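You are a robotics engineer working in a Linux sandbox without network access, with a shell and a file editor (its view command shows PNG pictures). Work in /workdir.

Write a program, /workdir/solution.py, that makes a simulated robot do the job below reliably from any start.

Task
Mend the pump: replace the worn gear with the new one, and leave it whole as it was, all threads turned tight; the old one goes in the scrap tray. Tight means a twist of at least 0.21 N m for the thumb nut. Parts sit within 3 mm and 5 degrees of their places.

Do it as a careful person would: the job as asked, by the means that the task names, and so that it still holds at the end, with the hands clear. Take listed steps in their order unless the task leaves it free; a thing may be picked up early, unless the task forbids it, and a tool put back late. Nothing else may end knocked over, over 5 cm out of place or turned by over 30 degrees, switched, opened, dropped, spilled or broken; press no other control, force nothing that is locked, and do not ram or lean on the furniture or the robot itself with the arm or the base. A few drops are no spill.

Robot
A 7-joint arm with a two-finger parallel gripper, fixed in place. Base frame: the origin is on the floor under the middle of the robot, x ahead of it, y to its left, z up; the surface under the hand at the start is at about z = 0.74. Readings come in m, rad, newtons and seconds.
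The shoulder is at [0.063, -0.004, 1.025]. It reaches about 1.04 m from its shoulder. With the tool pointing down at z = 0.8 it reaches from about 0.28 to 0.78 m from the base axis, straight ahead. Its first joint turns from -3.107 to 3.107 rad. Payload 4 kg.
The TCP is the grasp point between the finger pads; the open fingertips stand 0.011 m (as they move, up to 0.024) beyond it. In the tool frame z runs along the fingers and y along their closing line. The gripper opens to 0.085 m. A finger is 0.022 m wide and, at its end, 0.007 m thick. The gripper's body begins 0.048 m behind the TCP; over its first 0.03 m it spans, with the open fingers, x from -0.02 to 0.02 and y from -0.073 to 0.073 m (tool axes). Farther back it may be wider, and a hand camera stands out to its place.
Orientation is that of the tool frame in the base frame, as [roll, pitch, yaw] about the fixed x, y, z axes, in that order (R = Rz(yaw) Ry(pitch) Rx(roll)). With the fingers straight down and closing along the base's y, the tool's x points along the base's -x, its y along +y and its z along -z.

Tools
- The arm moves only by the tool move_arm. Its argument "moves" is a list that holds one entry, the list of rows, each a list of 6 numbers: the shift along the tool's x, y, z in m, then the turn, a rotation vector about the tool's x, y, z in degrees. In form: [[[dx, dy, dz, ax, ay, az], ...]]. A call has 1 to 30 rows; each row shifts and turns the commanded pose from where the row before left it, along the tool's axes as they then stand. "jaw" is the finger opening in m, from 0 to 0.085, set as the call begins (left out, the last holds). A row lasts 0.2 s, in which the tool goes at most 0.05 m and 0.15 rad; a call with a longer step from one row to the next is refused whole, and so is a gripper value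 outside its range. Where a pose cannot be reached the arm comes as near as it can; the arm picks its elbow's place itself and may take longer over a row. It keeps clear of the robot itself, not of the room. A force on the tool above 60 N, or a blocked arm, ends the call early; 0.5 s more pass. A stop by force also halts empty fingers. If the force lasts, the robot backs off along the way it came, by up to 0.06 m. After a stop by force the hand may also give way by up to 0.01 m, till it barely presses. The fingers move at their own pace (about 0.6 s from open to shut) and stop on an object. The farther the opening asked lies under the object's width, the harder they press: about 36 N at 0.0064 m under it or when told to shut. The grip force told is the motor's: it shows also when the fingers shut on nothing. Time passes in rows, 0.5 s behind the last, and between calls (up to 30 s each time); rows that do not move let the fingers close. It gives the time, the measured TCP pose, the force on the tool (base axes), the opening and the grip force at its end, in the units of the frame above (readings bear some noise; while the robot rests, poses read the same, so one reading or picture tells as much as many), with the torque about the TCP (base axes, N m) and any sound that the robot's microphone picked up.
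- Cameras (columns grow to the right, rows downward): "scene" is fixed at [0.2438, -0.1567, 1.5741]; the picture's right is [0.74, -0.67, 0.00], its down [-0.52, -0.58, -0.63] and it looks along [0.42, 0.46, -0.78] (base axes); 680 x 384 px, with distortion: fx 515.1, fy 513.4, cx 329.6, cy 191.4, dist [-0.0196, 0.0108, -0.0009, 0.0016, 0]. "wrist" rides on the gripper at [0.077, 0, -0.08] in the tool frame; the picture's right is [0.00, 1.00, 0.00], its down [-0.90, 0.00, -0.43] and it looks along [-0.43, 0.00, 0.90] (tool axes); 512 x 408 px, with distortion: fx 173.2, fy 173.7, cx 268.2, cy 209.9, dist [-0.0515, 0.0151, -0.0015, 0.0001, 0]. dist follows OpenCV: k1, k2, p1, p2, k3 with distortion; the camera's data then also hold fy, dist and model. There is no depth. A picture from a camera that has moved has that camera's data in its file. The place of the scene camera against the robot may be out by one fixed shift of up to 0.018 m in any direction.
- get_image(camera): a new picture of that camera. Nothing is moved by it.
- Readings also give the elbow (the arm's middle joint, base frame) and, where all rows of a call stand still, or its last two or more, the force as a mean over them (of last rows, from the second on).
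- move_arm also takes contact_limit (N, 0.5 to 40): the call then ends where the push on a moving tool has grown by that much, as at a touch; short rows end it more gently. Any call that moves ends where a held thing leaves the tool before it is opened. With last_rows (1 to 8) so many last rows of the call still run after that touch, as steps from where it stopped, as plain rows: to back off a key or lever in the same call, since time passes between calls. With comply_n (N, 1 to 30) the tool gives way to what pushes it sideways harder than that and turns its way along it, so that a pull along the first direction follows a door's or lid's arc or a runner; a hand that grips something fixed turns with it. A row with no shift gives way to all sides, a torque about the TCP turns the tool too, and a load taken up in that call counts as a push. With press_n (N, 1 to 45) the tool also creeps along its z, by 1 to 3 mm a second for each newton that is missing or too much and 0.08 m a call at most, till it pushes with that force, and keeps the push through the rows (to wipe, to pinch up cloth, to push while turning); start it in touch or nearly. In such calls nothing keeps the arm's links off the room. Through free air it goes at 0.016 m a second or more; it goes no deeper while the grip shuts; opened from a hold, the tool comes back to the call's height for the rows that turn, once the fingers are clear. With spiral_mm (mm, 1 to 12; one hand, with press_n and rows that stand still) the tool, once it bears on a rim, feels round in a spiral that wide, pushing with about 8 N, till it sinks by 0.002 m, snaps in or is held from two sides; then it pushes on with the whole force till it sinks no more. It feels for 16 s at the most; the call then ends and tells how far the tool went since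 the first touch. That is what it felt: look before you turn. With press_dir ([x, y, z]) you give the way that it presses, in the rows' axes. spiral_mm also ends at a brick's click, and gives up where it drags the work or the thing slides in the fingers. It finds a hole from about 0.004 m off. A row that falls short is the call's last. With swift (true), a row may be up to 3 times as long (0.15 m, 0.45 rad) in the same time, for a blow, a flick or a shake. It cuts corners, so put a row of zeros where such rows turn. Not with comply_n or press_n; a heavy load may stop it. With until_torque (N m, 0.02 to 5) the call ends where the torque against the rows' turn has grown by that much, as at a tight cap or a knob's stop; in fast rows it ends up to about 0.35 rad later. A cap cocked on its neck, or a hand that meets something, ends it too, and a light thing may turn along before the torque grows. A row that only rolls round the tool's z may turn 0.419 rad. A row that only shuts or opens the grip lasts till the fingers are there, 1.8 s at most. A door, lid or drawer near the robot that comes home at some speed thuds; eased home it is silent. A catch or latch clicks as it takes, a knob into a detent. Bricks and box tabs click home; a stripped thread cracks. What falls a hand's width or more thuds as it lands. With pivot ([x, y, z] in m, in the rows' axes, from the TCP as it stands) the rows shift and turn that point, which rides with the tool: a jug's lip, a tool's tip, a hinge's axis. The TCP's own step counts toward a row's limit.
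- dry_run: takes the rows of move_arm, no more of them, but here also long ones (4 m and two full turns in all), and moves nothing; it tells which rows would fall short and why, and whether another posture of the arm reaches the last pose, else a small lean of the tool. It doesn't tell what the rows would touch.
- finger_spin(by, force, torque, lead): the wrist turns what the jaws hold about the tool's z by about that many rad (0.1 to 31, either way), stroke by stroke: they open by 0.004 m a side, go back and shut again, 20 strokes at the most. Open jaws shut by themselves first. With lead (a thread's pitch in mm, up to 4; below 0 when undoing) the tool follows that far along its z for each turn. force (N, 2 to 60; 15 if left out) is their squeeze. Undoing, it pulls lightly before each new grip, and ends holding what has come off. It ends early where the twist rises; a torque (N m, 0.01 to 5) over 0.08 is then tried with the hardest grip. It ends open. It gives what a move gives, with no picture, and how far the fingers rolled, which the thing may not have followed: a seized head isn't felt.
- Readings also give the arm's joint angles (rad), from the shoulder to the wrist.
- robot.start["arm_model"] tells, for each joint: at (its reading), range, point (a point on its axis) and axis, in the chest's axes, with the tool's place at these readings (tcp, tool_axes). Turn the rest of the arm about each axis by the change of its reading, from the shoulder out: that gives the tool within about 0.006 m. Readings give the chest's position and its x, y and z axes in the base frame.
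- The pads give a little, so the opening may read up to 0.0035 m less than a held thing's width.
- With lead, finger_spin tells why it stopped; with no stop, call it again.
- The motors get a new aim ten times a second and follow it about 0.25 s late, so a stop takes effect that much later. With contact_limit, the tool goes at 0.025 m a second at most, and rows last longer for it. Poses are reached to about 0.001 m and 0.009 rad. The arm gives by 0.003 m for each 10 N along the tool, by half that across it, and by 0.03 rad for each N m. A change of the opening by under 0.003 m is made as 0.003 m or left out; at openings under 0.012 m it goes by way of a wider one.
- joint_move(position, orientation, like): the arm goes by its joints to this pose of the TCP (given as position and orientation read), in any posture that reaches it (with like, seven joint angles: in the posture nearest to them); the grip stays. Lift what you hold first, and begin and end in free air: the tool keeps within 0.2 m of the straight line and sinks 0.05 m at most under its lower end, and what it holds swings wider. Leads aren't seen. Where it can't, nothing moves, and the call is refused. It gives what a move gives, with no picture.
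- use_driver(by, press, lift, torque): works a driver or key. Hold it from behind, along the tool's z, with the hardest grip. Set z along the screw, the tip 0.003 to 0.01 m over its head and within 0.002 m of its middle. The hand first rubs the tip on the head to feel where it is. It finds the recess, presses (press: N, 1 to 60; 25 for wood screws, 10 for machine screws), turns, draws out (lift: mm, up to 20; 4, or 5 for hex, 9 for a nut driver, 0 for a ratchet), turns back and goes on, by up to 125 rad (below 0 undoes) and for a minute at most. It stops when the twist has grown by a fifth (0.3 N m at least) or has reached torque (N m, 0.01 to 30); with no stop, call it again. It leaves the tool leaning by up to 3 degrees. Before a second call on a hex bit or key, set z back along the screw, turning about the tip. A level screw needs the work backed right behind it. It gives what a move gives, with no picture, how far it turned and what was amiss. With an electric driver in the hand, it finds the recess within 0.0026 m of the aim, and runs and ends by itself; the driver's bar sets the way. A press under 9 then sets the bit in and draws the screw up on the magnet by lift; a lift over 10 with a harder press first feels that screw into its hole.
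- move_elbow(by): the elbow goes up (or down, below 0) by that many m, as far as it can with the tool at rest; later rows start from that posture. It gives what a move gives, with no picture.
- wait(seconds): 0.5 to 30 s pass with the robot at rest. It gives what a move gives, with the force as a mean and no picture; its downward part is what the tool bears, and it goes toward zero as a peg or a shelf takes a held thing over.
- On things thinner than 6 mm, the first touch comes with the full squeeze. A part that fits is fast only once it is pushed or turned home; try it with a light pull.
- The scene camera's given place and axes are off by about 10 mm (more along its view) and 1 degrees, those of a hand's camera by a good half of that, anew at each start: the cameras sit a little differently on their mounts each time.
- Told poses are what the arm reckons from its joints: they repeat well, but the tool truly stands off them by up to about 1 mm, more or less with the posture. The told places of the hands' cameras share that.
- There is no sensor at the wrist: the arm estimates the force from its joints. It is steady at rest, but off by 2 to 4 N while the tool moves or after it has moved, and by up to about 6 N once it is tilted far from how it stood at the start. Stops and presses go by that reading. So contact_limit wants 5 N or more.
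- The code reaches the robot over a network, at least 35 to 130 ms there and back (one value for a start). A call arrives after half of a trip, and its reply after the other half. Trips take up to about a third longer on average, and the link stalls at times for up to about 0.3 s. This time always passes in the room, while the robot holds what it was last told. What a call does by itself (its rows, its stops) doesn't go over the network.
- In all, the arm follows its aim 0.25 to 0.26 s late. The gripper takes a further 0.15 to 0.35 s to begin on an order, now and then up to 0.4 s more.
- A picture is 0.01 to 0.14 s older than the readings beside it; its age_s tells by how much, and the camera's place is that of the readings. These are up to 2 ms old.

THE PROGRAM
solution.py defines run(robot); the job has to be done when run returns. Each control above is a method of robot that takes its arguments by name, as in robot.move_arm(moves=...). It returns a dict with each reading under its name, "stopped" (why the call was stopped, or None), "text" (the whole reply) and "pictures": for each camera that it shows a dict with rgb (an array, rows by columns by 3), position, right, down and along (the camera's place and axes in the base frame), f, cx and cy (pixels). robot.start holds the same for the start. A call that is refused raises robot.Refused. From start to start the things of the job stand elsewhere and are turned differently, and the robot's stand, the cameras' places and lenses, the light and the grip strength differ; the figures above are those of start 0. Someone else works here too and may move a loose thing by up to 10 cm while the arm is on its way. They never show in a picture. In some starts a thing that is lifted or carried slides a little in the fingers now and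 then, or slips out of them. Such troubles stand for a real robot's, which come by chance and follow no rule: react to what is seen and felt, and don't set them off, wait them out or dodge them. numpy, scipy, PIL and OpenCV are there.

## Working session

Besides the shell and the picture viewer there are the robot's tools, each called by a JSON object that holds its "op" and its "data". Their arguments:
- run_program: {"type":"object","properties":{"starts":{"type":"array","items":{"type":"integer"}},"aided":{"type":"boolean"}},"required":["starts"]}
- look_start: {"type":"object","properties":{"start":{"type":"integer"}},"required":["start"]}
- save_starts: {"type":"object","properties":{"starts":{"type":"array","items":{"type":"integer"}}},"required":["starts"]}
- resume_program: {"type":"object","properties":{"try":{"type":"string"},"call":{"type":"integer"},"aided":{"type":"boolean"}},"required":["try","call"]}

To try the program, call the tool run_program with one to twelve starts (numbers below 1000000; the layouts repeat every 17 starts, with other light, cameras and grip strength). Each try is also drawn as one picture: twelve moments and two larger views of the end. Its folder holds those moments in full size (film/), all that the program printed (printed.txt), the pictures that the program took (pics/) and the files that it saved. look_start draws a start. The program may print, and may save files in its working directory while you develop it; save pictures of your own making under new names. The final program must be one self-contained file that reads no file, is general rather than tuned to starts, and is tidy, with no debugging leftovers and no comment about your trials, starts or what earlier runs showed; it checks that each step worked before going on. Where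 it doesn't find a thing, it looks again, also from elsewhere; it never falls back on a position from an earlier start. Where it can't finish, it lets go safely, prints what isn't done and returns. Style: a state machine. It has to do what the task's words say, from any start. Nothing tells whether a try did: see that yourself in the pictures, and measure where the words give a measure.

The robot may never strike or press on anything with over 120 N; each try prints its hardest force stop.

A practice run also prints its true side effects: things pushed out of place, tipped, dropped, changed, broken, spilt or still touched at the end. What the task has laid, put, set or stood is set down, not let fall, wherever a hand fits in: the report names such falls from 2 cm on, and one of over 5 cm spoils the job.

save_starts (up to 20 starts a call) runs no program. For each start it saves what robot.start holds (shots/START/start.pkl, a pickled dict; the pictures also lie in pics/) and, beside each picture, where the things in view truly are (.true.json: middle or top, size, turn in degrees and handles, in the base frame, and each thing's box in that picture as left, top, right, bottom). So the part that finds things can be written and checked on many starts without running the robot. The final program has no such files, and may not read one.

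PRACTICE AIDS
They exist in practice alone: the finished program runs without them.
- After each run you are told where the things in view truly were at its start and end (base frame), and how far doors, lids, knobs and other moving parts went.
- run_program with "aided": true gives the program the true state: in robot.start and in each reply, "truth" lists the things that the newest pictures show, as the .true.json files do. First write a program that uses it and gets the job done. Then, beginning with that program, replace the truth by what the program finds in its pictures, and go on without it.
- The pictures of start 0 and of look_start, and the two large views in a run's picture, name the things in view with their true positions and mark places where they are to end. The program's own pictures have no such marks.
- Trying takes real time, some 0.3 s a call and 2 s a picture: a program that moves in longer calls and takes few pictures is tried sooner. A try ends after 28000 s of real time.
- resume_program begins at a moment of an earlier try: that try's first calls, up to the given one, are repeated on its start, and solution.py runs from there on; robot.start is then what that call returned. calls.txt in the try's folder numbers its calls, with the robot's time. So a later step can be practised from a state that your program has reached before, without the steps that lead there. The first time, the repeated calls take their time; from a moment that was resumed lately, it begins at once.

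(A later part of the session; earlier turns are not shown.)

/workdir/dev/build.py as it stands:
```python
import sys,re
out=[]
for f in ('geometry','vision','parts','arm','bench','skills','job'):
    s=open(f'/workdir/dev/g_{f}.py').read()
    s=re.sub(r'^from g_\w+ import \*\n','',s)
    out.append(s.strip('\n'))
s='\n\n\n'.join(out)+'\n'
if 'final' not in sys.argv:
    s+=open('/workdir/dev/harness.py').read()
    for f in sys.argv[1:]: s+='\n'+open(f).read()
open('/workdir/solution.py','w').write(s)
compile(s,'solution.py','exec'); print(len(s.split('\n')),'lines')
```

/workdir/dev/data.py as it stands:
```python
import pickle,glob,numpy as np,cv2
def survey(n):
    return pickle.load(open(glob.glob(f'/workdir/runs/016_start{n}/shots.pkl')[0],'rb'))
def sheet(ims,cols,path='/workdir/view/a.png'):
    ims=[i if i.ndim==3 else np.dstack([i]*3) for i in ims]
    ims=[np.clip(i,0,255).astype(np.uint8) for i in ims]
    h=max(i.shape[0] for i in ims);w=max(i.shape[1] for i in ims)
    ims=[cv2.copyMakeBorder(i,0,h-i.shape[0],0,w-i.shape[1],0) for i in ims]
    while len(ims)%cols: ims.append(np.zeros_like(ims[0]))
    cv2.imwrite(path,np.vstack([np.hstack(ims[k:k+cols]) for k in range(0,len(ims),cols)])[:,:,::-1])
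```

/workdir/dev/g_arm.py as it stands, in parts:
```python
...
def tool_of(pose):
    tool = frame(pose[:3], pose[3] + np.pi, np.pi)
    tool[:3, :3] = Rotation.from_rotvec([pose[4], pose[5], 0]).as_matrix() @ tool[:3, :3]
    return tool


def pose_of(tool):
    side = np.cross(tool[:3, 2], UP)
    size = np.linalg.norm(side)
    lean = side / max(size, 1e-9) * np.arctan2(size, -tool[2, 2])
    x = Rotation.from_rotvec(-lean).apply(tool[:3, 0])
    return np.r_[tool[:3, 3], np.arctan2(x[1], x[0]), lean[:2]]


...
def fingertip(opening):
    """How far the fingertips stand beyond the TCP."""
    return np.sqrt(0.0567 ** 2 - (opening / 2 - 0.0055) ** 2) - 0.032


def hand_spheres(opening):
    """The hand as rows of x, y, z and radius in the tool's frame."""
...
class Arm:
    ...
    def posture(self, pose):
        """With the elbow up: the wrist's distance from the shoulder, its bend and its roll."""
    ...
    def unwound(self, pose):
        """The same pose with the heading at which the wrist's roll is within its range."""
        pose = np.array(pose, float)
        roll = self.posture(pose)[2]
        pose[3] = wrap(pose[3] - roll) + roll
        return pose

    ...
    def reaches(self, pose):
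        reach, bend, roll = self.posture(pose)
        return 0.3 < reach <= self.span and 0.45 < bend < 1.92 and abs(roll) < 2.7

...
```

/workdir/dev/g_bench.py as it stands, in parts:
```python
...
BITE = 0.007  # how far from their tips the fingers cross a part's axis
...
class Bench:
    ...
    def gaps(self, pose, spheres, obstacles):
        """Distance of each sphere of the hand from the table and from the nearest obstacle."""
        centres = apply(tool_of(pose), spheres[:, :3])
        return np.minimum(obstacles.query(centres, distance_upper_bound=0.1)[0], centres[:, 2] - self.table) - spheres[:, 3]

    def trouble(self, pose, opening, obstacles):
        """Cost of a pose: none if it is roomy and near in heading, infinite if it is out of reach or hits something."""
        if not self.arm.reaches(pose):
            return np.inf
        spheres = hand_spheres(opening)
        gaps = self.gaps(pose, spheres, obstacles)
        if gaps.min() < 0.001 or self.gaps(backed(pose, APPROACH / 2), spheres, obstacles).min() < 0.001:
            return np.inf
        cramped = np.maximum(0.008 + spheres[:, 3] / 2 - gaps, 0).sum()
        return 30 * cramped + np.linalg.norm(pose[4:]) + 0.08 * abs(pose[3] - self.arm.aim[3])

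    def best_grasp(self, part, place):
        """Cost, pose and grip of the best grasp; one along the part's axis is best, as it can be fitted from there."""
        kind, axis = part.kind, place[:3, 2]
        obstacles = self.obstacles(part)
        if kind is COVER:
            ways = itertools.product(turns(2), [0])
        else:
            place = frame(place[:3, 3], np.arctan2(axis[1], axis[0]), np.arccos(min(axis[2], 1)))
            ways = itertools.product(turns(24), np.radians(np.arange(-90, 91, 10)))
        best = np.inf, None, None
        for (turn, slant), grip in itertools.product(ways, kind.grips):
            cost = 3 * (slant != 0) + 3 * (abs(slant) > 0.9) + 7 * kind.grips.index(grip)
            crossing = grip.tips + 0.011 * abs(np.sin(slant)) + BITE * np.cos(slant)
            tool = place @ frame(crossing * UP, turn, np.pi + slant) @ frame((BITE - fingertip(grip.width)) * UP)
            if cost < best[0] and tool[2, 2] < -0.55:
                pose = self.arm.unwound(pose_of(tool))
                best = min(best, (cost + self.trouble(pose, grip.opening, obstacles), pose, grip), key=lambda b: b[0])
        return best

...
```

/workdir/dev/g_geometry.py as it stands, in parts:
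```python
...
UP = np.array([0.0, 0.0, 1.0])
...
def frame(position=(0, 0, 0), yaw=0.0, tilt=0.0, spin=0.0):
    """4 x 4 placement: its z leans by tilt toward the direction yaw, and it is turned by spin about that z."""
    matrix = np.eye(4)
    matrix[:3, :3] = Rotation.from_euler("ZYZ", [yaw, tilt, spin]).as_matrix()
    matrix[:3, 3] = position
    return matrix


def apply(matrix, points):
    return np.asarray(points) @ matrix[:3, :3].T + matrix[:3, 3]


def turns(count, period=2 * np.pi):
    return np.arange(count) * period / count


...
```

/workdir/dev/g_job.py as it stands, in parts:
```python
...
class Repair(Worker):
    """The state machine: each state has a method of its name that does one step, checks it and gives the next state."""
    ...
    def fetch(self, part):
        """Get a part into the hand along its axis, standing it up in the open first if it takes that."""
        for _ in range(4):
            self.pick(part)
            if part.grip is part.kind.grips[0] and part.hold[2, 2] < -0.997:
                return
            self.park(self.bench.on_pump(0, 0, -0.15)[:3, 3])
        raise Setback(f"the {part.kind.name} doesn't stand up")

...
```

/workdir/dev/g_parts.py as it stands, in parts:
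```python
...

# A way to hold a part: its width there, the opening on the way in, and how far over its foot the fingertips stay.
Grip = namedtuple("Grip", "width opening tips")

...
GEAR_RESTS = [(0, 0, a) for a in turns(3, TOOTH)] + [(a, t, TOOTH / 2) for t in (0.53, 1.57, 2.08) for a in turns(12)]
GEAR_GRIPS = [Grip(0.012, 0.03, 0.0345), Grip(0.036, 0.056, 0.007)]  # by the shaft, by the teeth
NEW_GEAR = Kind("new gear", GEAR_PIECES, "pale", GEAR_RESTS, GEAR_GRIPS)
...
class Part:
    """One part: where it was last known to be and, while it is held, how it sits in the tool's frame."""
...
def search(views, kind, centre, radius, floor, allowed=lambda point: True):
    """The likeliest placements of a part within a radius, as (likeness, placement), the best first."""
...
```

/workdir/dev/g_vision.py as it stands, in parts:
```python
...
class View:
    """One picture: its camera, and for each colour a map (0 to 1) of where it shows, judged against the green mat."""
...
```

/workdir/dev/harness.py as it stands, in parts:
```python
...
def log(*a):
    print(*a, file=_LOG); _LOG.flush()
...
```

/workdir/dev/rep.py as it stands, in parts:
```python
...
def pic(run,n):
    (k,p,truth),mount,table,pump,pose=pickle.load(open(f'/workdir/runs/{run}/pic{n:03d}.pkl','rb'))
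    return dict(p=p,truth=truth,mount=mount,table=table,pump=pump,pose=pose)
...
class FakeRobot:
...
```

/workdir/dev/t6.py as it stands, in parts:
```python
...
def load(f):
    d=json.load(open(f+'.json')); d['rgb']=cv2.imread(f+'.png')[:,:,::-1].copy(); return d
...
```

```bash
cd /workdir/runs; cat 019_start14/log.txt | cut -c1-260 | tail -30; ls 019_start14; echo; cat 019_start3/log.txt | cut -c1-230 | sed -n '25,140p'
```

```text
> calibrate (real 51)
< calibrate mount [ -1.3965  -1.7796 -10.9774  -6.1003   6.6507   1.7496] table 0.7404 pump [0.6608 0.2487 0.7404] tilt 0.0 yaw -90.1
  search scrap tray 9 0.75 [0.7504 0.0072 0.7529] t0 y88.6
  search new gear 9 0.75 [0.692  0.0798 0.7593] t88 y115.2
> pick new gear (real 54)
  [25] move5 {'jaw': 0.085} t=34.8 p=[0.6993 0.1401 0.8905] o=[3.14, 0.002, -2.3] q7=-2.49 q3=0.1 F=[-0.6, 0.2, -0.3] Mz=-0.15 w=0.0853 
  [26] image
  search new gear 1 0.74 [0.692  0.0786 0.7592] t91 y124.8
!! SETBACK the hand doesn't fit in at the new gear
Traceback (most recent call last):
  File "solution.py", line 1184, in run
    MODE(JOB)
    ~~~~^^^^^
  File "solution.py", line 1193, in MODE
    job.fetch(job.new)
    ~~~~~~~~~^^^^^^^^^
  File "solution.py", line 1014, in fetch
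    self.pick(part)
    ~~~~~~~~~^^^^^^
  File "solution.py", line 1156, in f
    try: r = g(self, *a, **k)
             ~^^^^^^^^^^^^^^^
  File "solution.py", line 722, in pick
    self.approach(part)
    ~~~~~~~~~~~~~^^^^^^
  File "solution.py", line 689, in approach
    raise Setback(f"the hand doesn't fit in at the {part.kind.name}")
<run_path>.Setback: the hand doesn't fit in at the new gear

end real 59.769492626190186
calls.txt
film
film.png
log.txt
map.pkl
pic001.pkl
pic003.pkl
pic005.pkl
pic007.pkl
pic009.pkl
pic011.pkl
pic013.pkl
pic015.pkl
pic017.pkl
pic019.pkl
pic021.pkl
pic026.pkl
pics
printed.txt
solution.py

  [16] image
  [17] move5 {'jaw': 0.085} t=24.5 p=[0.5719 0.1944 0.9505] o=[-3.14, 0.004, -0.004] q7=-0.20 q3=0.4 F=[0.0, 0.7, -0.1] Mz=0.04 w=0.0853 
  [18] image
  [19] move6 {'jaw': 0.085} t=26.4 p=[0.5905 0.2159 0.8849] o=[-3.141, -0.001, -0.801] q7=-0.90 q3=0.5 F=[0.0, -0.2, 0.0] Mz=0.0 w=0.0853 
  [20] image
  [21] move11 {'jaw': 0.085} t=30.1 p=[0.6296 0.2177 0.8852] o=[-3.14, -0.003, -2.3] q7=-2.26 q3=0.9 F=[-1.1, 0.3, 0.4] Mz=-0.01 w=0.0853 
  [22] image
> calibrate (real 48)
< calibrate mount [-0.1985 -7.8071  4.1878 -5.3014  2.9803  1.2969] table 0.7400 pump [0.61   0.1997 0.74  ] tilt 0.0 yaw -90.0
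> touch (real 48)
  [23] move3 {'jaw': 0.001} t=32.5 p=[0.609  0.2003 0.857 ] o=[-3.138, 0.005, -2.301] q7=-2.19 q3=0.9 F=[-0.3, 0.3, 0.1] Mz=0.01 w=0.0 
  [24] move8 {'contact_limit': 6} t=34.7 p=[0.6105 0.2    0.8317] o=[-3.138, 0.004, -2.301] q7=-2.17 q3=0.8 F=[-0.9, -0.1, 1.5] Mz=0.12 w=0.0 stopped in row 8: the force on the tool changed by as much as was asked; the commanded p
  [25] move1  t=35.5 p=[0.6098 0.1994 0.8628] o=[-3.14, -0.003, -2.3] q7=-2.20 q3=0.9 F=[-0.7, 0.8, 0.5] Mz=0.01 w=0.0 
< touch 0.8073 expected 0.8080
> calibrate (real 57)
< calibrate mount [-0.2108 -8.1419  4.8484 -5.3833  3.0285  1.3054] table 0.7393 pump [0.61   0.1997 0.7393] tilt 0.0 yaw -90.0
  search scrap tray 9 0.73 [ 0.699  -0.0411  0.7518] t0 y88.7
  search new gear 9 0.63 [ 0.6206 -0.039   0.7633] t30 y18.7 | 0.29 [ 0.5814 -0.1241  0.7579] t90 y-4.5 | 0.24 [0.8151 0.102  0.7567] t119 y-88.9
> pick new gear (real 77)
  [26] move7 {'jaw': 0.085} t=58.8 p=[0.6326 0.022  0.8883] o=[3.135, -0.002, -2.368] q7=-1.96 q3=0.9 F=[0.0, 0.0, 0.8] Mz=0.02 w=0.0853 
  [27] image
  search new gear 1 0.72 [ 0.6212 -0.0395  0.7633] t31 y19.8
  [28] move19 {'jaw': 0.03} t=64.7 p=[ 0.6321 -0.0396  0.8445] o=[3.142, 0.016, -0.024] q7=0.21 q3=0.3 F=[-0.1, -0.4, 0.6] Mz=0.07 w=0.03 
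  [29] move1  t=65.6 p=[ 0.6321 -0.0396  0.8444] o=[3.14, 0.016, -0.026] q7=0.21 q3=0.3 F=[-0.1, -0.4, 0.6] Mz=0.07 w=0.03 
  [30] move1  t=66.4 p=[ 0.6329 -0.0392  0.8432] o=[-3.138, 0.007, -0.026] q7=0.22 q3=0.3 F=[-0.3, -0.7, 0.4] Mz=0.11 w=0.03 
  [31] image
  search new gear 2 0.73 [ 0.6217 -0.0395  0.7633] t30 y19.5
  [32] move1  t=68.5 p=[ 0.6322 -0.0405  0.8443] o=[-3.14, -0.002, -0.012] q7=0.23 q3=0.3 F=[0.5, -0.2, 0.6] Mz=0.07 w=0.03 
  [33] move1  t=69.3 p=[ 0.6319 -0.0395  0.8444] o=[-3.14, -0.002, -0.012] q7=0.23 q3=0.3 F=[0.7, -0.1, 0.2] Mz=0.03 w=0.03 
  [34] move10 {'contact_limit': 8} t=72.1 p=[ 0.632  -0.0396  0.7995] o=[3.136, -0.004, -0.012] q7=0.24 q3=0.3 F=[-0.6, -0.5, 1.6] Mz=0.14 w=0.03 
  [35] move1 {'jaw': 0} t=73.3 p=[ 0.6321 -0.0397  0.7996] o=[3.136, -0.004, -0.012] q7=0.24 q3=0.3 F=[-0.6, -0.7, 1.7] Mz=0.14 w=0.012 
> grasped new gear (real 109)
< grasped [-0.0231 -0.      0.0579] tilt 149.8 yaw -20.4
  [36] move7 {'contact_limit': 15} t=75.3 p=[ 0.6324 -0.0401  0.8297] o=[3.136, -0.004, -0.012] q7=0.23 q3=0.3 F=[0.2, 0.1, -0.3] Mz=-0.13 w=0.012 
> park (real 111)
  [37] move9  t=78.0 p=[0.4485 0.2015 0.8257] o=[3.136, -0.527, -0.26] q7=-0.80 q3=0.8 F=[-1.7, 0.6, 0.1] Mz=-0.09 w=0.012 
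  [38] move7 {'contact_limit': 7} t=80.0 p=[0.4494 0.2024 0.8016] o=[3.135, -0.524, -0.258] q7=-0.80 q3=0.7 F=[-1.7, 0.5, 1.5] Mz=0.0 w=0.012 stopped in row 7: the force on the tool changed by as much as was asked; the commanded p
  [39] move1 {'jaw': 0.03} t=81.2 p=[0.4494 0.2024 0.8016] o=[3.135, -0.524, -0.258] q7=-0.80 q3=0.7 F=[-1.7, 0.9, 1.3] Mz=-0.01 w=0.0304 
  [40] move2  t=82.4 p=[0.4277 0.2084 0.8408] o=[3.136, -0.524, -0.26] q7=-0.82 q3=0.9 F=[-0.5, 0.1, 0.2] Mz=-0.14 w=0.0304 
> pick new gear (real 119)
  [41] move6 {'jaw': 0.085} t=84.3 p=[0.4184 0.2463 0.8893] o=[-3.136, -0.007, -0.26] q7=-0.51 q3=0.6 F=[-0.8, -0.9, 1.3] Mz=0.04 w=0.0853 
  [42] image 
        T new gear [0.457, 0.201, 0.765] y-177.0 t0
  search new gear 1 0.83 [0.4572 0.2002 0.7643] t0 y3.1
  [43] move4 {'jaw': 0.03} t=87.2 p=[0.4569 0.1995 0.8434] o=[-3.142, 0.0, -0.26] q7=-0.33 q3=0.6 F=[-0.3, -0.3, 1.1] Mz=0.13 w=0.0296 
  [44] move1  t=88.0 p=[0.4566 0.1999 0.8437] o=[-3.142, -0.001, -0.258] q7=-0.33 q3=0.6 F=[-0.3, -0.4, 1.0] Mz=0.13 w=0.0296 
  [45] move1  t=88.8 p=[0.4572 0.2    0.843 ] o=[3.141, -0.002, -0.267] q7=-0.34 q3=0.6 F=[-0.8, -1.1, 1.4] Mz=-0.02 w=0.0296 
  [46] image
  search new gear 2 0.81 [0.4572 0.2    0.7643] t0 y2.9
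  [47] move9 {'contact_limit': 8} t=92.4 p=[0.4574 0.2005 0.7976] o=[3.141, -0.002, -0.267] q7=-0.29 q3=0.5 F=[-0.5, -0.4, 0.5] Mz=0.08 w=0.0296 
  [48] move1 {'jaw': 0} t=93.6 p=[0.4574 0.2006 0.7976] o=[3.141, -0.002, -0.258] q7=-0.28 q3=0.5 F=[-1.0, -0.1, 0.5] Mz=0.12 w=0.012 
> grasped new gear (real 130)
< grasped [-0.0001 -0.      0.0583] tilt 179.9 yaw -17.7
  [49] move7 {'contact_limit': 15} t=96.3 p=[0.4567 0.1993 0.828 ] o=[3.141, -0.002, -0.26] q7=-0.30 q3=0.6 F=[0.2, -0.1, -0.3] Mz=-0.03 w=0.012 
> check_hold (real 133)
  [50] image 
        T new gear [0.456, 0.199, 0.795] y-177.0 t0
  inhand [ -0.4048  -0.3213  -1.1291 -32.5769] 0.54 0.6
< check_hold [-0.0001 -0.      0.0583] tilt 179.9 yaw -17.7
> park (real 134)
  [51] move3  t=97.8 p=[0.4584 0.1988 0.822 ] o=[3.141, -0.002, -0.26] q7=-0.30 q3=0.5 F=[-0.9, -0.2, 0.7] Mz=-0.02 w=0.012 
  [52] move7 {'contact_limit': 7} t=99.9 p=[0.4578 0.1996 0.7977] o=[3.141, -0.002, -0.258] q7=-0.28 q3=0.5 F=[-0.6, 0.3, 1.1] Mz=0.02 w=0.012 stopped in row 7: the force on the tool changed by as much as was asked; the commanded 
  [53] move1 {'jaw': 0.03} t=101.1 p=[0.4578 0.1996 0.7977] o=[3.141, -0.002, -0.258] q7=-0.28 q3=0.5 F=[-0.5, 0.4, 0.7] Mz=0.02 w=0.0304 
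  [54] move2  t=102.1 p=[0.4577 0.2001 0.843 ] o=[-3.14, -0.003, -0.258] q7=-0.33 q3=0.6 F=[-0.9, -0.1, 0.1] Mz=-0.16 w=0.0304 
  [55] move4 {'jaw': 0.085} t=103.6 p=[0.4192 0.246  0.8893] o=[3.14, 0.004, -0.262] q7=-0.52 q3=0.6 F=[1.0, -0.6, 1.0] Mz=-0.02 w=0.0848 
  [56] image 
        T new gear [0.457, 0.2, 0.765] y-177.0 t0
  search new gear 1 0.82 [0.4575 0.1993 0.7643] t0 y2.9
end real 144.394713640213
```

```bash
cd /workdir/dev; cat > t10.py <<'EOF'
from rep import *
run='019_start14'
fixed,solids,spots,room=pickle.load(open(f'/workdir/runs/{run}/map.pkl','rb'))
d=pic(run,26)
job=Repair(FakeRobot(14)); b=job.bench; b.pump=d['pump']; b.table=d['table']; b.fixed=fixed; job.mount[:]=d['mount']
v=View(d['p'],job.mount)
r=search([v],NEW_GEAR,np.array([0.692,0.08,0.74]),0.05,b.table)
place=r[0][1]; print(place)
job.arm.aim=d['pose']
new=Part(NEW_GEAR,place)
keep=cKDTree(apply(place,NEW_GEAR.solid)).query(solids)[0]>0.006
obs=cKDTree(np.concatenate([fixed,solids[keep]]))
axis=place[:3,2]
P=frame(place[:3, 3], np.arctan2(axis[1], axis[0]), np.arccos(min(axis[2], 1)))
for grip in GEAR_GRIPS:
  for turn in turns(24):
    for slant in np.radians(np.arange(-90,91,10)):
        crossing = grip.tips + 0.011 * abs(np.sin(slant)) + BITE * np.cos(slant)
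        tool = P @ frame(crossing * UP, turn, np.pi + slant) @ frame((BITE - fingertip(grip.width)) * UP)
        if tool[2,2]<-0.55 and abs(tool[2,1])<0.1:
            pose=job.arm.unwound(pose_of(tool)); sp=hand_spheres(grip.opening); g=b.gaps(pose,sp,obs)
            print(grip.width,round(np.degrees(turn)),round(np.degrees(slant)),pose,job.arm.reaches(pose),np.array(job.arm.posture(pose)),round(g.min(),4),sp[g.argmin()],apply(tool_of(pose),sp[g.argmin(),:3]))
im=np.full((500,500,3),255.)
Q=np.concatenate([fixed,solids]); Q=Q[np.argsort(Q[:,2])]
ij=lambda P:(np.clip(((0.95-P[:,0])*1000).astype(int),0,499),np.clip(((0.4-P[:,1])*1000).astype(int),0,499))
im[ij(Q)]=cv2.applyColorMap(np.clip((Q[:,2]-0.74)*1900,0,255).astype(np.uint8),cv2.COLORMAP_JET)[:,0,::-1]
sheet([im,cv2.resize(d['p']['rgb'],(627,500))[:,64:564]],2)
EOF
python3 t10.py
```

```text
[[-0.1163 -0.4904  0.8637  0.6704]
 [ 0.1656  0.8479  0.5037  0.066 ]
 [-0.9793  0.2016 -0.0174  0.7596]
 [ 0.      0.      0.      1.    ]]
0.012 0 -90 [ 0.7099  0.089   0.7765 -2.6136 -0.0087  0.015 ] False [ 0.6635  1.1592 -2.756 ] -0.0029 [ 0.     -0.0185  0.0139  0.0038] [0.719  0.0729 0.7626]
0.012 0 -80 [ 0.7135  0.0911  0.7762 -2.6136 -0.0967  0.1658] False [ 0.7167  1.5666 -2.7901] -0.0096 [-0.048  0.    -0.112  0.027] [0.7726 0.1256 0.877 ]
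0.012 0 -70 [ 0.7166  0.093   0.7753 -2.6136 -0.1846  0.3165] False [ 0.7678  1.9677 -2.7804] -0.0205 [-0.048  0.    -0.112  0.027] [0.79   0.1357 0.8627]
0.012 0 -60 [ 0.7193  0.0945  0.774  -2.6136 -0.2725  0.4673] False [ 0.8158  2.1008 -2.7781] -0.0484 [ 0.     0.    -0.26   0.052] [0.8349 0.1619 0.9968]
0.012 0 -50 [ 0.7214  0.0957  0.7722 -2.6136 -0.3604  0.6181] False [ 0.8598  2.2281 -2.7651] -0.0474 [ 0.     0.    -0.31   0.052] [0.897  0.1982 1.0061]
0.012 0 -40 [ 0.7228  0.0965  0.7699 -2.6136 -0.4484  0.7688] False [ 0.8991  2.35   -2.7396] -0.0319 [ 0.     0.    -0.085  0.04 ] [0.7798 0.1298 0.8234]
0.012 180 40 [ 0.7228  0.0965  0.7699  0.528  -0.4484  0.7688] False [0.8991 2.35   0.4019] -0.0319 [ 0.     0.    -0.085  0.04 ] [0.7798 0.1298 0.8234]
0.012 180 50 [ 0.7214  0.0957  0.7722  0.528  -0.3604  0.6181] False [0.8598 2.2281 0.3765] -0.0474 [ 0.     0.    -0.31   0.052] [0.897  0.1982 1.0061]
0.012 180 60 [ 0.7193  0.0945  0.774   0.528  -0.2725  0.4673] False [0.8158 2.1008 0.3635] -0.0484 [ 0.     0.    -0.26   0.052] [0.8349 0.1619 0.9968]
0.012 180 70 [ 0.7166  0.093   0.7753  0.528  -0.1846  0.3165] False [0.7678 1.9677 0.3612] -0.0216 [ 0.065 -0.03  -0.157  0.026] [0.8025 0.1778 0.8986]
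0.012 180 80 [ 0.7135  0.0911  0.7762  0.528  -0.0967  0.1658] True [0.7167 1.5666 0.3515] -0.0199 [ 0.065  0.03  -0.157  0.026] [0.8096 0.1124 0.9179]
0.012 180 90 [ 0.7099  0.089   0.7765  0.528  -0.0087  0.015 ] True [0.6635 1.1592 0.3856] -0.0212 [ 0.084  0.    -0.094  0.026] [0.7839 0.1322 0.8691]
0.036 0 -90 [ 0.6862  0.0752  0.7756 -2.6136 -0.0087  0.015 ] False [ 0.6382  1.0721 -2.7405] -0.0022 [-0.008  -0.0315  0.01    0.0038] [0.7088 0.0519 0.7654]
0.036 0 -80 [ 0.6895  0.0771  0.7753 -2.6136 -0.0967  0.1658] False [ 0.6907  1.4221 -2.7863] -0.0022 [-0.008  -0.0315  0.01    0.0038] [0.7105 0.0529 0.7639]
0.036 0 -70 [ 0.6925  0.0789  0.7745 -2.6136 -0.1846  0.3165] False [ 0.7414  1.9668 -2.767 ] -0.008 [-0.048  0.    -0.112  0.027] [0.7658 0.1216 0.8619]
0.036 0 -60 [ 0.6949  0.0803  0.7733 -2.6136 -0.2725  0.4673] False [ 0.789   2.0985 -2.7657] -0.0288 [ 0.     0.    -0.26   0.052] [0.8106 0.1477 0.9961]
0.036 0 -50 [ 0.6968  0.0814  0.7716 -2.6136 -0.3604  0.6181] False [ 0.8327  2.2243 -2.7534] -0.0472 [ 0.     0.    -0.31   0.052] [0.8725 0.1838 1.0056]
0.036 0 -40 [ 0.6981  0.0821  0.7695 -2.6136 -0.4484  0.7688] False [ 0.8718  2.3448 -2.7286] -0.05 [ 0.     0.    -0.125  0.052] [0.782  0.1311 0.8482]
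0.036 180 40 [ 0.6981  0.0821  0.7695  0.528  -0.4484  0.7688] False [0.8718 2.3448 0.413 ] -0.05 [ 0.     0.    -0.125  0.052] [0.782  0.1311 0.8482]
0.036 180 50 [ 0.6968  0.0814  0.7716  0.528  -0.3604  0.6181] False [0.8327 2.2243 0.3882] -0.0472 [ 0.     0.    -0.31   0.052] [0.8725 0.1838 1.0056]
0.036 180 60 [ 0.6949  0.0803  0.7733  0.528  -0.2725  0.4673] False [0.789  2.0985 0.3759] -0.0288 [ 0.     0.    -0.26   0.052] [0.8106 0.1477 0.9961]
0.036 180 70 [ 0.6925  0.0789  0.7745  0.528  -0.1846  0.3165] False [0.7414 1.9668 0.3746] -0.0167 [ 0.065  0.03  -0.157  0.026] [0.8086 0.1118 0.8978]
0.036 180 80 [ 0.6895  0.0771  0.7753  0.528  -0.0967  0.1658] True [0.6907 1.4221 0.3553] -0.0206 [ 0.084  0.    -0.094  0.026] [0.7762 0.1277 0.8516]
0.036 180 90 [ 0.6862  0.0752  0.7756  0.528  -0.0087  0.015 ] True [0.6382 1.0721 0.4011] -0.0022 [0.008  0.0315 0.01   0.0038] [0.7088 0.0519 0.7654]
```

View /workdir/view/a.png

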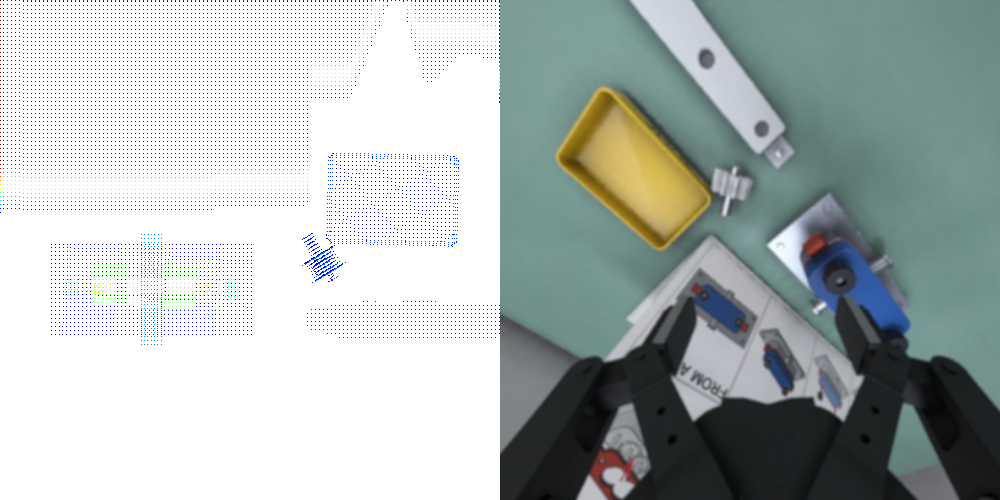

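```bash
cd /workdir/dev; python3 -c "
import pickle
s=pickle.load(open('/workdir/shots/14/start.pkl','rb'))
print(s['arm_model']['range'])
"; cat ../runs/019_start13/log.txt | cut -c1-200 | grep -v '^  \[.*move' | tail -42;  cat ../runs/019_start4/log.txt | cut -c1-200 | tail -42
```

```text
[[-3.05433, 3.05433], [-2.19911, 2.19911], [-3.05433, 3.05433], [0.03491, 2.53073], [-3.05433, 3.05433], [-2.04204, 2.04204], [-3.05433, 3.05433]]
  [5] image
  [7] image
  [9] image
  [11] image
  [13] image
  [15] image
  [17] image
  [19] image
  [21] image
> calibrate (real 42)
< calibrate mount [  1.4459  -1.1457   8.3637 -13.2173   4.6965   1.8134] table 0.7400 pump [0.6101 0.2998 0.74  ] tilt 0.0 yaw -90.0
> touch (real 42)
< touch 0.8076 expected 0.8080
> calibrate (real 52)
< calibrate mount [  1.4429  -1.3623   8.7189 -13.4448   4.6838   1.875 ] table 0.7396 pump [0.6101 0.2998 0.7396] tilt 0.0 yaw -90.0
  search scrap tray 9 0.84 [0.6534 0.0595 0.7521] t0 y80.6
  search new gear 9 0.64 [0.539  0.0985 0.7636] t30 y-140.0 | 0.29 [ 0.5808 -0.0229  0.7582] t90 y-4.5 | 0.14 [0.8124 0.2571 0.7581] t89 y-24.1
> pick new gear (real 76)
  [26] image
  search new gear 1 0.76 [0.5396 0.0978 0.7637] t29 y-141.4
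  [28] image
  search new gear 2 0.78 [0.5397 0.098  0.7637] t29 y179.0
> grasped new gear (real 107)
< grasped [ 0.0231 -0.      0.0582] tilt 150.0 yaw -160.8
> park (real 109)
> pick new gear (real 118)
  [38] image 
        T new gear [0.458, 0.3, 0.765] y171.0 t0
  search new gear 1 0.85 [0.4576 0.2995 0.7646] t0 y26.6
  [41] image
  search new gear 2 0.80 [0.4579 0.2996 0.7646] t0 y-9.2
> grasped new gear (real 130)
< grasped [-0.      0.      0.0594] tilt 179.8 yaw 54.3
> check_hold (real 134)
  [45] image 
        T new gear [0.458, 0.3, 0.795] y171.0 t1
  inhand [-0.9057 -0.2254 -2.4217 -4.1818] 0.63 0.65
< check_hold [-0.      0.      0.0594] tilt 179.8 yaw 54.3
> park (real 135)
  [51] image
  search new gear 1 0.84 [0.4587 0.2996 0.7646] t0 y26.8
end real 144.05056595802307
  [30] move1  t=50.4 p=[0.724  0.334  0.8436] o=[3.14, -0.174, -0.002] q7=-0.52 q3=0.0 F=[1.9, 1.9, 0.4] Mz=-0.05 w=0.0305 
  [31] image
  search new gear 2 0.88 [0.7349 0.334  0.7643] t0 y1.2
  [32] move1  t=52.0 p=[0.724  0.334  0.8435] o=[3.14, -0.174, -0.002] q7=-0.52 q3=0.0 F=[1.8, 1.9, 0.3] Mz=-0.06 w=0.0305 
  [33] move1  t=52.8 p=[0.7238 0.334  0.8445] o=[3.14, -0.174, -0.002] q7=-0.52 q3=0.0 F=[1.0, 2.6, 0.3] Mz=-0.1 w=0.0305 
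  [34] move10 {'contact_limit': 8} t=55.4 p=[0.7317 0.3339 0.8   ] o=[3.14, -0.176, 0.007] q7=-0.51 q3=0.0 F=[0.6, 1.1, -0.4] Mz=0.01 w=0.0305 
  [35] move1 {'jaw': 0} t=56.6 p=[0.7318 0.3337 0.8002] o=[-3.136, -0.171, 0.005] q7=-0.51 q3=0.0 F=[1.6, 0.9, 0.7] Mz=-0.03 w=0.012 
> grasped new gear (real 78)
< grasped [-0.0073  0.      0.0606] tilt 170.2 yaw -0.9
  [36] move7 {'contact_limit': 15} t=58.6 p=[0.7315 0.3341 0.8303] o=[-3.136, -0.171, 0.005] q7=-0.50 q3=0.0 F=[0.4, 0.7, -1.4] Mz=-0.19 w=0.012 
> park (real 80)
  [37] move10  t=61.6 p=[0.5046 0.2997 0.8245] o=[-3.138, -0.173, 0.005] q7=-0.74 q3=0.0 F=[-0.3, 0.9, 0.4] Mz=0.03 w=0.012 
  [38] move7 {'contact_limit': 7} t=63.8 p=[0.5053 0.3002 0.8001] o=[-3.138, -0.171, 0.004] q7=-0.75 q3=0.0 F=[0.2, 1.2, 0.0] Mz=0.12 w=0.012 stopped in row 7: the force on the tool changed by as much
  [39] move1 {'jaw': 0.03} t=65.0 p=[0.5053 0.3002 0.8001] o=[-3.138, -0.171, 0.006] q7=-0.75 q3=0.0 F=[0.3, 1.4, -0.1] Mz=0.13 w=0.0297 
  [40] move2  t=66.2 p=[0.497  0.2997 0.8447] o=[-3.138, -0.171, 0.006] q7=-0.74 q3=0.0 F=[1.1, 1.4, -0.4] Mz=0.0 w=0.0297 
> pick new gear (real 88)
  [41] move4 {'jaw': 0.085} t=67.8 p=[0.4581 0.2651 0.8887] o=[3.14, -0.003, -0.002] q7=-0.62 q3=-0.0 F=[1.5, 1.1, 0.8] Mz=-0.04 w=0.0851 
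  [42] image 
        T new gear [0.508, 0.3, 0.765] y-143.0 t0
  search new gear 1 0.89 [0.5082 0.3004 0.7643] t0 y37.0
  [43] move4 {'jaw': 0.03} t=70.7 p=[0.5084 0.3003 0.8435] o=[3.138, -0.002, -0.002] q7=-0.62 q3=-0.0 F=[1.1, 0.9, 0.5] Mz=-0.02 w=0.03 
  [44] image
  search new gear 2 0.84 [0.5084 0.3003 0.7643] t0 y1.1
  [45] move10 {'contact_limit': 8} t=74.7 p=[0.5077 0.3001 0.7987] o=[-3.138, 0.004, -0.002] q7=-0.61 q3=-0.0 F=[0.2, 0.7, 0.4] Mz=0.0 w=0.03 
  [46] move1 {'jaw': 0} t=76.1 p=[0.5077 0.3001 0.7986] o=[-3.138, 0.004, -0.002] q7=-0.61 q3=-0.0 F=[0.1, 0.7, 0.5] Mz=0.0 w=0.012 
> grasped new gear (real 100)
< grasped [0.0009 0.     0.0593] tilt 179.8 yaw -1.3
  [47] move7 {'contact_limit': 15} t=78.1 p=[0.5078 0.2999 0.829 ] o=[-3.138, 0.004, -0.002] q7=-0.61 q3=-0.0 F=[0.4, 1.2, -0.4] Mz=-0.04 w=0.012 
> check_hold (real 102)
  [48] image 
        T new gear [0.508, 0.3, 0.796] y-143.0 t1
  inhand [-0.6006 -0.1335 -2.7642  5.9253] 0.72 0.75
< check_hold [0.0009 0.     0.0593] tilt 179.8 yaw -1.3
> park (real 103)
  [49] move3  t=79.7 p=[0.5066 0.3005 0.8241] o=[-3.138, 0.004, -0.002] q7=-0.61 q3=-0.0 F=[1.6, 1.2, -1.2] Mz=-0.11 w=0.012 
  [50] move7 {'contact_limit': 7} t=81.8 p=[0.5074 0.2999 0.7984] o=[-3.138, 0.004, -0.002] q7=-0.61 q3=-0.0 F=[-0.4, 0.1, 0.5] Mz=-0.03 w=0.012 stopped in row 7: the force on the tool changed by as m
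  [51] move1 {'jaw': 0.03} t=83.0 p=[0.5074 0.2999 0.7983] o=[-3.138, 0.005, -0.002] q7=-0.61 q3=-0.0 F=[-0.2, 0.1, 0.3] Mz=-0.02 w=0.0297 
  [52] move2  t=84.0 p=[0.5077 0.3    0.8433] o=[-3.138, 0.004, -0.002] q7=-0.61 q3=-0.0 F=[1.0, 0.5, -1.3] Mz=-0.13 w=0.0297 
  [53] move4 {'jaw': 0.085} t=86.1 p=[0.458  0.2658 0.8895] o=[3.136, 0.0, -0.002] q7=-0.62 q3=-0.0 F=[1.0, 1.1, -0.4] Mz=-0.09 w=0.0851 
  [54] image
  search new gear 1 0.88 [0.5077 0.2999 0.7643] t0 y1.0
end real 112.06271553039551
```

```bash
cd /workdir/dev; python3 - <<'EOF'
import re
def sub(f,a,b):
    s=open(f).read(); assert s.count(a)==1,(f,a,s.count(a)); open(f,'w').write(s.replace(a,b))
sub('g_parts.py','''# A way to hold a part: its width there, the opening on the way in, and how far over its foot the fingertips stay.
Grip = namedtuple("Grip", "width opening tips")''','''# A way to hold a part: its width there, the opening on the way in, how far over its foot the fingertips stay,
# and the cost of choosing it.
Grip = namedtuple("Grip", "width opening tips cost", defaults=[0])''')
sub('g_parts.py','''GEAR_GRIPS = [Grip(0.012, 0.03, 0.0345), Grip(0.036, 0.056, 0.007)]  # by the shaft, by the teeth''',
'''GEAR_GRIPS = [Grip(0.012, 0.03, 0.0345), Grip(0.012, 0.02, 0.0345, 1),  # by the shaft
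              Grip(0.036, 0.056, 0.007, 7), Grip(0.036, 0.046, 0.007, 8)]  # by the teeth''')
sub('g_bench.py','7 * kind.grips.index(grip)','grip.cost')
sub('g_skills.py','part.grip is part.kind.grips[0]' ,'XX') if False else None
sub('g_job.py','part.grip is part.kind.grips[0]','part.grip.width == part.kind.grips[0].width')
sub('g_arm.py','abs(roll) < 2.7','abs(roll) < 2.9')
sub('g_bench.py','0.08 * abs(pose[3] - self.arm.aim[3])','0.08 * abs(pose[3] - self.arm.aim[3]) + 2 * wound')
sub('g_bench.py','''        cramped = np.maximum(0.008 + spheres[:, 3] / 2 - gaps, 0).sum()
''','''        cramped = np.maximum(0.008 + spheres[:, 3] / 2 - gaps, 0).sum()
        wound = max(abs(self.arm.posture(pose)[2]) - 2.5, 0)
''')
EOF
cat >> t10.py <<'EOF'
b.obstacles=lambda without=None: obs
print(b.best_grasp(new,place))
EOF
python3 t10.py | tail -1; python3 build.py
```

```text
(inf, None, None)
1192 lines
```

{"op": "run_program", "data": {"starts": [0,14,2,12], "aided": true}}

```text
start 0: the program ran to its end; ended at 515 s after 276 calls; force stops 0; side effects: none; picture: runs/020_start0/film.png
truly, at the start (base frame, m): new gear middle [0.671, 0.121, 0.765], turned 166.0 degrees; pump gasket middle [0.61, 0.25, 0.791], turned -90.0 degrees; pump cover middle [0.61, 0.25, 0.797], turned -90.0 degrees; thumb nut middle [0.61, 0.304, 0.817], turned -90.0 degrees; thumb nut middle [0.61, 0.196, 0.817], turned -90.0 degrees; scrap tray top [0.7, 0.01, 0.744], turned -90.0 degrees; leaflet middle [0.808, 0.342, 0.873], turned -90.0 degrees
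truly, at the end (base frame, m): pump gasket middle [0.61, 0.25, 0.791], turned -90.0 degrees; pump cover middle [0.61, 0.25, 0.797], turned -90.0 degrees; thumb nut middle [0.457, 0.254, 0.754], turned 30.0 degrees; thumb nut middle [0.49, 0.122, 0.749], turned 28.0 degrees; worn gear middle [0.701, 0.01, 0.769], turned -77.0 degrees; scrap tray top [0.7, 0.01, 0.744], turned -90.0 degrees; scrap tray middle [0.7, 0.01, 0.752], turned -90.0 degrees; leaflet middle [0.808, 0.342, 0.873], turned -90.0 degrees
START_NUT: the thumb nut slipped out of the fingers
START_NUT: the thumb nut isn't to be seen
START_NUT: the thumb nut isn't to be seen
Not done: START_NUT, TIGHTEN_NUT, CHECK

start 14: the program ran to its end; ended at 352 s after 176 calls; force stops 0; side effects: none; picture: runs/020_start14/film.png
truly, at the start (base frame, m): new gear middle [0.691, 0.08, 0.758], turned -59.0 degrees; pump gasket middle [0.66, 0.25, 0.791], turned -90.0 degrees; pump cover middle [0.66, 0.25, 0.797], turned -90.0 degrees; thumb nut middle [0.66, 0.304, 0.817], turned -90.0 degrees; thumb nut middle [0.66, 0.196, 0.817], turned -90.0 degrees; scrap tray top [0.751, 0.01, 0.744], turned -91.0 degrees
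truly, at the end (base frame, m): steel gear middle [0.66, 0.266, 0.779], turned -90.0 degrees; new gear middle [0.691, 0.08, 0.758], turned -59.0 degrees; pump gasket middle [0.66, 0.25, 0.791], turned -90.0 degrees; pump cover middle [0.505, 0.25, 0.751], turned -90.0 degrees; thumb nut middle [0.536, 0.378, 0.749], turned 38.0 degrees; thumb nut middle [0.54, 0.122, 0.749], turned 31.0 degrees; worn gear middle [0.751, 0.01, 0.769], turned -57.0 degrees; scrap tray top [0.751, 0.01, 0.744], turned -91.0 degrees; scrap tray middle [0.751, 0.01, 0.752], turned -91.0 degrees; leaflet middle [0.838, 0.31, 0.873], turned -89.0 degrees
FIT_NEW_GEAR: the hand doesn't fit in at the new gear
FIT_NEW_GEAR: the hand doesn't fit in at the new gear
FIT_NEW_GEAR: the hand doesn't fit in at the new gear
Not done: FIT_NEW_GEAR, FIT_COVER, START_NUT, TIGHTEN_NUT, CHECK

start 2: the program ran to its end; ended at 380 s after 191 calls; force stops 0; side effects: none; picture: runs/020_start2/film.png
truly, at the start (base frame, m): new gear middle [0.689, 0.311, 0.765], turned 0.0 degrees; pump gasket middle [0.61, 0.25, 0.791], turned -90.0 degrees; pump cover middle [0.61, 0.25, 0.797], turned -90.0 degrees; thumb nut middle [0.61, 0.304, 0.817], turned -90.0 degrees; thumb nut middle [0.61, 0.196, 0.817], turned -90.0 degrees; scrap tray top [0.679, 0.043, 0.744], turned 180.0 degrees; scrap tray middle [0.679, 0.043, 0.752], turned 180.0 degrees
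truly, at the end (base frame, m): steel gear middle [0.61, 0.267, 0.779], turned -90.0 degrees; new gear middle [0.689, 0.311, 0.765], turned 0.0 degrees; pump gasket middle [0.61, 0.25, 0.791], turned -90.0 degrees; pump cover middle [0.454, 0.25, 0.751], turned -90.0 degrees; thumb nut middle [0.491, 0.383, 0.749], turned 34.0 degrees; thumb nut middle [0.49, 0.121, 0.749], turned 29.0 degrees
SCRAP_WORN_GEAR: the worn gear slipped out of the fingers
SCRAP_WORN_GEAR: the worn gear isn't to be seen
SCRAP_WORN_GEAR: the worn gear isn't to be seen
Not done: SCRAP_WORN_GEAR, READ_MESH, FIT_NEW_GEAR, FIT_COVER, START_NUT, TIGHTEN_NUT, CHECK

start 12: the program ran to its end; ended at 811 s after 344 calls; force stops 0; side effects: none; picture: runs/020_start12/film.png
truly, at the start (base frame, m): new gear middle [0.2, -0.469, 0.765], turned 53.0 degrees; pump gasket middle [0.35, -0.61, 0.791], turned 180.0 degrees; pump cover middle [0.35, -0.61, 0.797], turned 180.0 degrees; thumb nut middle [0.404, -0.61, 0.817], turned -180.0 degrees; thumb nut middle [0.296, -0.61, 0.817], turned -180.0 degrees; scrap tray top [0.182, -0.681, 0.744], turned 16.0 degrees
truly, at the end (base frame, m): pump gasket middle [0.35, -0.61, 0.791], turned -180.0 degrees; pump cover middle [0.35, -0.61, 0.797], turned 180.0 degrees; thumb nut middle [0.404, -0.61, 0.817], turned -3.0 degrees; thumb nut middle [0.296, -0.61, 0.817], turned -109.0 degrees; worn gear middle [0.182, -0.682, 0.769], turned -162.0 degrees; scrap tray top [0.182, -0.681, 0.744], turned 16.0 degrees; scrap tray middle [0.182, -0.681, 0.752], turned 16.0 degrees; leaflet middle [0.508, -0.845, 0.873], turned 175.0 degrees
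FIT_COVER: the cover slipped out of the fingers
The pump is mended.
```

```bash
cd /workdir/runs; cat > /workdir/tools/lg.sh <<'EOF'
#!/bin/bash
# lg.sh run from-pattern [n-lines]
awk -v p="$2" 'f||$0~p{f=1;print}' /workdir/runs/$1/log.txt | sed -e 's/; the commanded p.*//' -e 's/the force on the tool changed by as much as was asked/TOUCH/' -e "s/'contact_limit'/cl/" -e 's/ q3=[-0-9.]*//' -e 's/ o=\[[^,]*, [^,]*, \([^]]*\)\]/ h=\1/' -e 's/  */ /g' | cut -c1-${4:-210} | head -${3:-60}
EOF
chmod +x /workdir/tools/lg.sh; /workdir/tools/lg.sh 020_start12 'unscrew_nut' 50
```

```text
> unscrew_nut (real 117)
 [25] move5 {'jaw': 0.044} t=38.2 p=[ 0.4029 -0.6102 0.8633] h=2.721 q7=-2.36 F=[-1.3, -1.2, 0.4] Mz=-0.03 w=0.0439 
 [26] move1 t=39.0 p=[ 0.4029 -0.6103 0.8638] h=2.719 q7=-2.36 F=[-1.3, -1.1, 0.5] Mz=-0.03 w=0.0439 
 [27] move6 {cl: 8} t=40.7 p=[ 0.4031 -0.611 0.8337] h=2.726 q7=-2.33 F=[0.1, -3.0, 1.2] Mz=0.13 w=0.0439 
 [28] move1 {'jaw': 0} t=42.2 p=[ 0.4033 -0.6103 0.8344] h=2.728 q7=-2.33 F=[0.6, -0.4, 1.8] Mz=0.11 w=0.0276 
 [29] move13 t=47.6 p=[ 0.4033 -0.6102 0.8355] h=1.447 q7=2.31 F=[2.0, -0.3, -0.8] Mz=-0.03 w=0.0276 
 [30] move1 t=48.3 p=[ 0.4033 -0.6102 0.8355] h=1.447 q7=2.31 F=[2.5, -1.9, -6.8] Mz=-0.01 w=0.0276 
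 [31] move1 {'jaw': 0.044} t=49.7 p=[ 0.4032 -0.6104 0.8356] h=1.451 q7=2.31 F=[0.5, -3.5, -0.8] Mz=0.02 w=0.0445 
 [32] move13 t=55.1 p=[ 0.4036 -0.6106 0.8402] h=2.728 q7=-2.32 F=[0.5, -3.4, 0.5] Mz=-0.01 w=0.0445 
 [33] move1 t=55.9 p=[ 0.4027 -0.6109 0.8352] h=2.728 q7=-2.31 F=[0.9, -2.6, 1.6] Mz=0.02 w=0.0445 
 [34] move1 t=56.6 p=[ 0.4033 -0.6112 0.8351] h=2.721 q7=-2.33 F=[-0.3, -2.4, 0.9] Mz=0.05 w=0.0445 
 [35] move1 {'jaw': 0} t=58.0 p=[ 0.4035 -0.6102 0.835 ] h=2.721 q7=-2.33 F=[-0.1, -0.4, 1.0] Mz=0.06 w=0.0272 
 [36] move13 t=63.3 p=[ 0.4033 -0.6102 0.836 ] h=1.441 q7=2.29 F=[-1.8, -2.2, -0.9] Mz=0.03 w=0.0272 
 [37] move1 t=64.0 p=[ 0.4033 -0.6102 0.836 ] h=1.44 q7=2.29 F=[-1.7, -4.3, -7.6] Mz=-0.02 w=0.0272 
 [38] move1 {'jaw': 0.044} t=65.6 p=[ 0.4033 -0.6103 0.8364] h=1.44 q7=2.29 F=[-0.8, -3.2, 1.8] Mz=0.06 w=0.0439 
 [39] move13 t=71.0 p=[ 0.4029 -0.6109 0.8411] h=2.723 q7=-2.34 F=[1.0, -3.5, -0.3] Mz=0.02 w=0.0439 
 [40] move1 t=71.9 p=[ 0.4035 -0.6101 0.8359] h=2.728 q7=-2.33 F=[0.0, -3.5, 0.6] Mz=0.0 w=0.0439 
 [41] move1 t=72.9 p=[ 0.4024 -0.61 0.8367] h=2.728 q7=-2.33 F=[-0.8, -3.4, 0.4] Mz=0.09 w=0.0439 
 [42] move1 {'jaw': 0} t=74.5 p=[ 0.4027 -0.6099 0.8371] h=2.721 q7=-2.33 F=[-0.9, -3.5, 2.2] Mz=0.08 w=0.0279 
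 [43] move13 t=79.9 p=[ 0.4033 -0.6097 0.8382] h=1.444 q7=2.32 F=[-0.1, -1.0, 0.9] Mz=-0.01 w=0.0279 
 [44] move1 t=80.7 p=[ 0.4033 -0.6097 0.8382] h=1.442 q7=2.32 F=[0.1, -1.1, -6.7] Mz=0.0 w=0.0279 
 [45] move1 {'jaw': 0.044} t=82.7 p=[ 0.4033 -0.6098 0.8384] h=1.438 q7=2.32 F=[-1.7, -2.4, -0.6] Mz=-0.06 w=0.0445 
 [46] move13 t=88.0 p=[ 0.4023 -0.6105 0.8431] h=2.718 q7=-2.29 F=[-0.9, -1.5, 0.3] Mz=-0.04 w=0.0445 
 [47] move1 t=88.8 p=[ 0.4035 -0.6105 0.8368] h=2.721 q7=-2.29 F=[-1.3, -3.1, 0.7] Mz=-0.04 w=0.0445 
 [48] move1 {'jaw': 0} t=89.9 p=[ 0.4026 -0.6099 0.8365] h=2.721 q7=-2.29 F=[-2.3, -0.4, 0.7] Mz=0.03 w=0.0272 
 [49] move13 t=95.3 p=[ 0.4035 -0.6096 0.8375] h=1.45 q7=2.33 F=[-0.4, 1.6, -1.0] Mz=-0.05 w=0.0272 
 [50] move1 t=96.0 p=[ 0.4035 -0.6096 0.8375] h=1.449 q7=2.33 F=[0.5, -0.2, -8.7] Mz=0.0 w=0.0272 
 [51] move1 {'jaw': 0.044} t=98.0 p=[ 0.4035 -0.6099 0.8383] h=1.449 q7=2.33 F=[-0.6, -2.8, 1.2] Mz=0.12 w=0.0449 
 [52] move13 t=103.4 p=[ 0.4036 -0.6103 0.8429] h=2.723 q7=-2.29 F=[-0.5, -3.2, 0.4] Mz=-0.01 w=0.0449 
 [53] move1 t=104.2 p=[ 0.4026 -0.6105 0.8382] h=2.726 q7=-2.28 F=[-1.1, -4.3, 0.6] Mz=-0.04 w=0.0449 
 [54] move1 {'jaw': 0} t=105.8 p=[ 0.4028 -0.6102 0.8385] h=2.726 q7=-2.28 F=[-1.5, -2.0, 0.5] Mz=-0.07 w=0.0279 
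 [55] move13 t=111.2 p=[ 0.4036 -0.6101 0.8399] h=1.448 q7=2.33 F=[0.7, 1.2, -2.0] Mz=-0.12 w=0.0279 
 [56] move1 t=111.9 p=[ 0.4036 -0.6101 0.8399] h=1.448 q7=2.33 F=[1.6, -0.6, -7.9] Mz=-0.11 w=0.0279 
 [57] move1 {'jaw': 0.044} t=113.5 p=[ 0.4036 -0.6102 0.84 ] h=1.45 q7=2.33 F=[-0.8, -0.9, -1.5] Mz=-0.07 w=0.0436 
 [58] move13 t=118.9 p=[ 0.4031 -0.6109 0.845 ] h=2.727 q7=-2.29 F=[-0.5, -4.5, 1.1] Mz=-0.07 w=0.0436 
 [59] move1 t=119.7 p=[ 0.4032 -0.6102 0.8389] h=2.73 q7=-2.28 F=[0.0, -4.2, 0.9] Mz=0.02 w=0.0436 
 [60] move1 {'jaw': 0} t=121.3 p=[ 0.4032 -0.6102 0.8393] h=2.73 q7=-2.28 F=[0.6, -1.8, 1.0] Mz=-0.04 w=0.0272 
 [61] move13 t=126.7 p=[ 0.4033 -0.6103 0.8405] h=1.447 q7=2.33 F=[1.8, -1.2, -2.1] Mz=-0.05 w=0.0272 
 [62] move1 t=127.4 p=[ 0.4033 -0.6104 0.8406] h=1.447 q7=2.33 F=[2.9, -2.7, -8.0] Mz=-0.03 w=0.0272 
 [63] move1 {'jaw': 0.044} t=129.0 p=[ 0.4033 -0.6104 0.8407] h=1.452 q7=2.33 F=[-1.1, -1.8, -1.8] Mz=-0.09 w=0.0439 
 [64] move13 t=134.5 p=[ 0.403 -0.6104 0.8452] h=2.721 q7=-2.29 F=[0.2, -3.3, -1.4] Mz=-0.02 w=0.0439 
 [65] move1 t=135.3 p=[ 0.4031 -0.6107 0.84 ] h=2.723 q7=-2.29 F=[0.8, -3.1, -0.3] Mz=0.04 w=0.0439 
 [66] move1 {'jaw': 0} t=136.4 p=[ 0.4033 -0.6102 0.8403] h=2.723 q7=-2.29 F=[0.8, -1.7, -0.1] Mz=0.01 w=0.0276 
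 [67] move13 t=141.8 p=[ 0.4034 -0.6103 0.8412] h=1.447 q7=2.32 F=[0.8, -4.1, -0.4] Mz=0.04 w=0.0276 
 [68] move1 t=142.5 p=[ 0.4034 -0.6103 0.8412] h=1.447 q7=2.32 F=[2.0, -6.6, -6.8] Mz=0.03 w=0.0276 
 [69] move1 {'jaw': 0.044} t=144.1 p=[ 0.4034 -0.6103 0.8412] h=1.45 q7=2.33 F=[-2.0, -5.0, -0.3] Mz=-0.01 w=0.0445 
 [70] move13 t=149.8 p=[ 0.4021 -0.6106 0.8459] h=2.726 q7=-2.35 F=[-1.9, -4.8, -0.5] Mz=0.02 w=0.0445 
 [71] move1 t=150.6 p=[ 0.4027 -0.6101 0.8413] h=2.729 q7=-2.34 F=[-1.8, -4.5, 0.0] Mz=0.03 w=0.0445 
 [72] move1 {'jaw': 0} t=151.9 p=[ 0.4027 -0.61 0.8416] h=2.729 q7=-2.34 F=[-1.8, -4.2, -0.2] Mz=0.03 w=0.0276 
 [73] move13 t=157.3 p=[ 0.4033 -0.6102 0.8421] h=1.445 q7=2.36 F=[-0.2, -1.4, 0.5] Mz=-0.13 w=0.0276 
```

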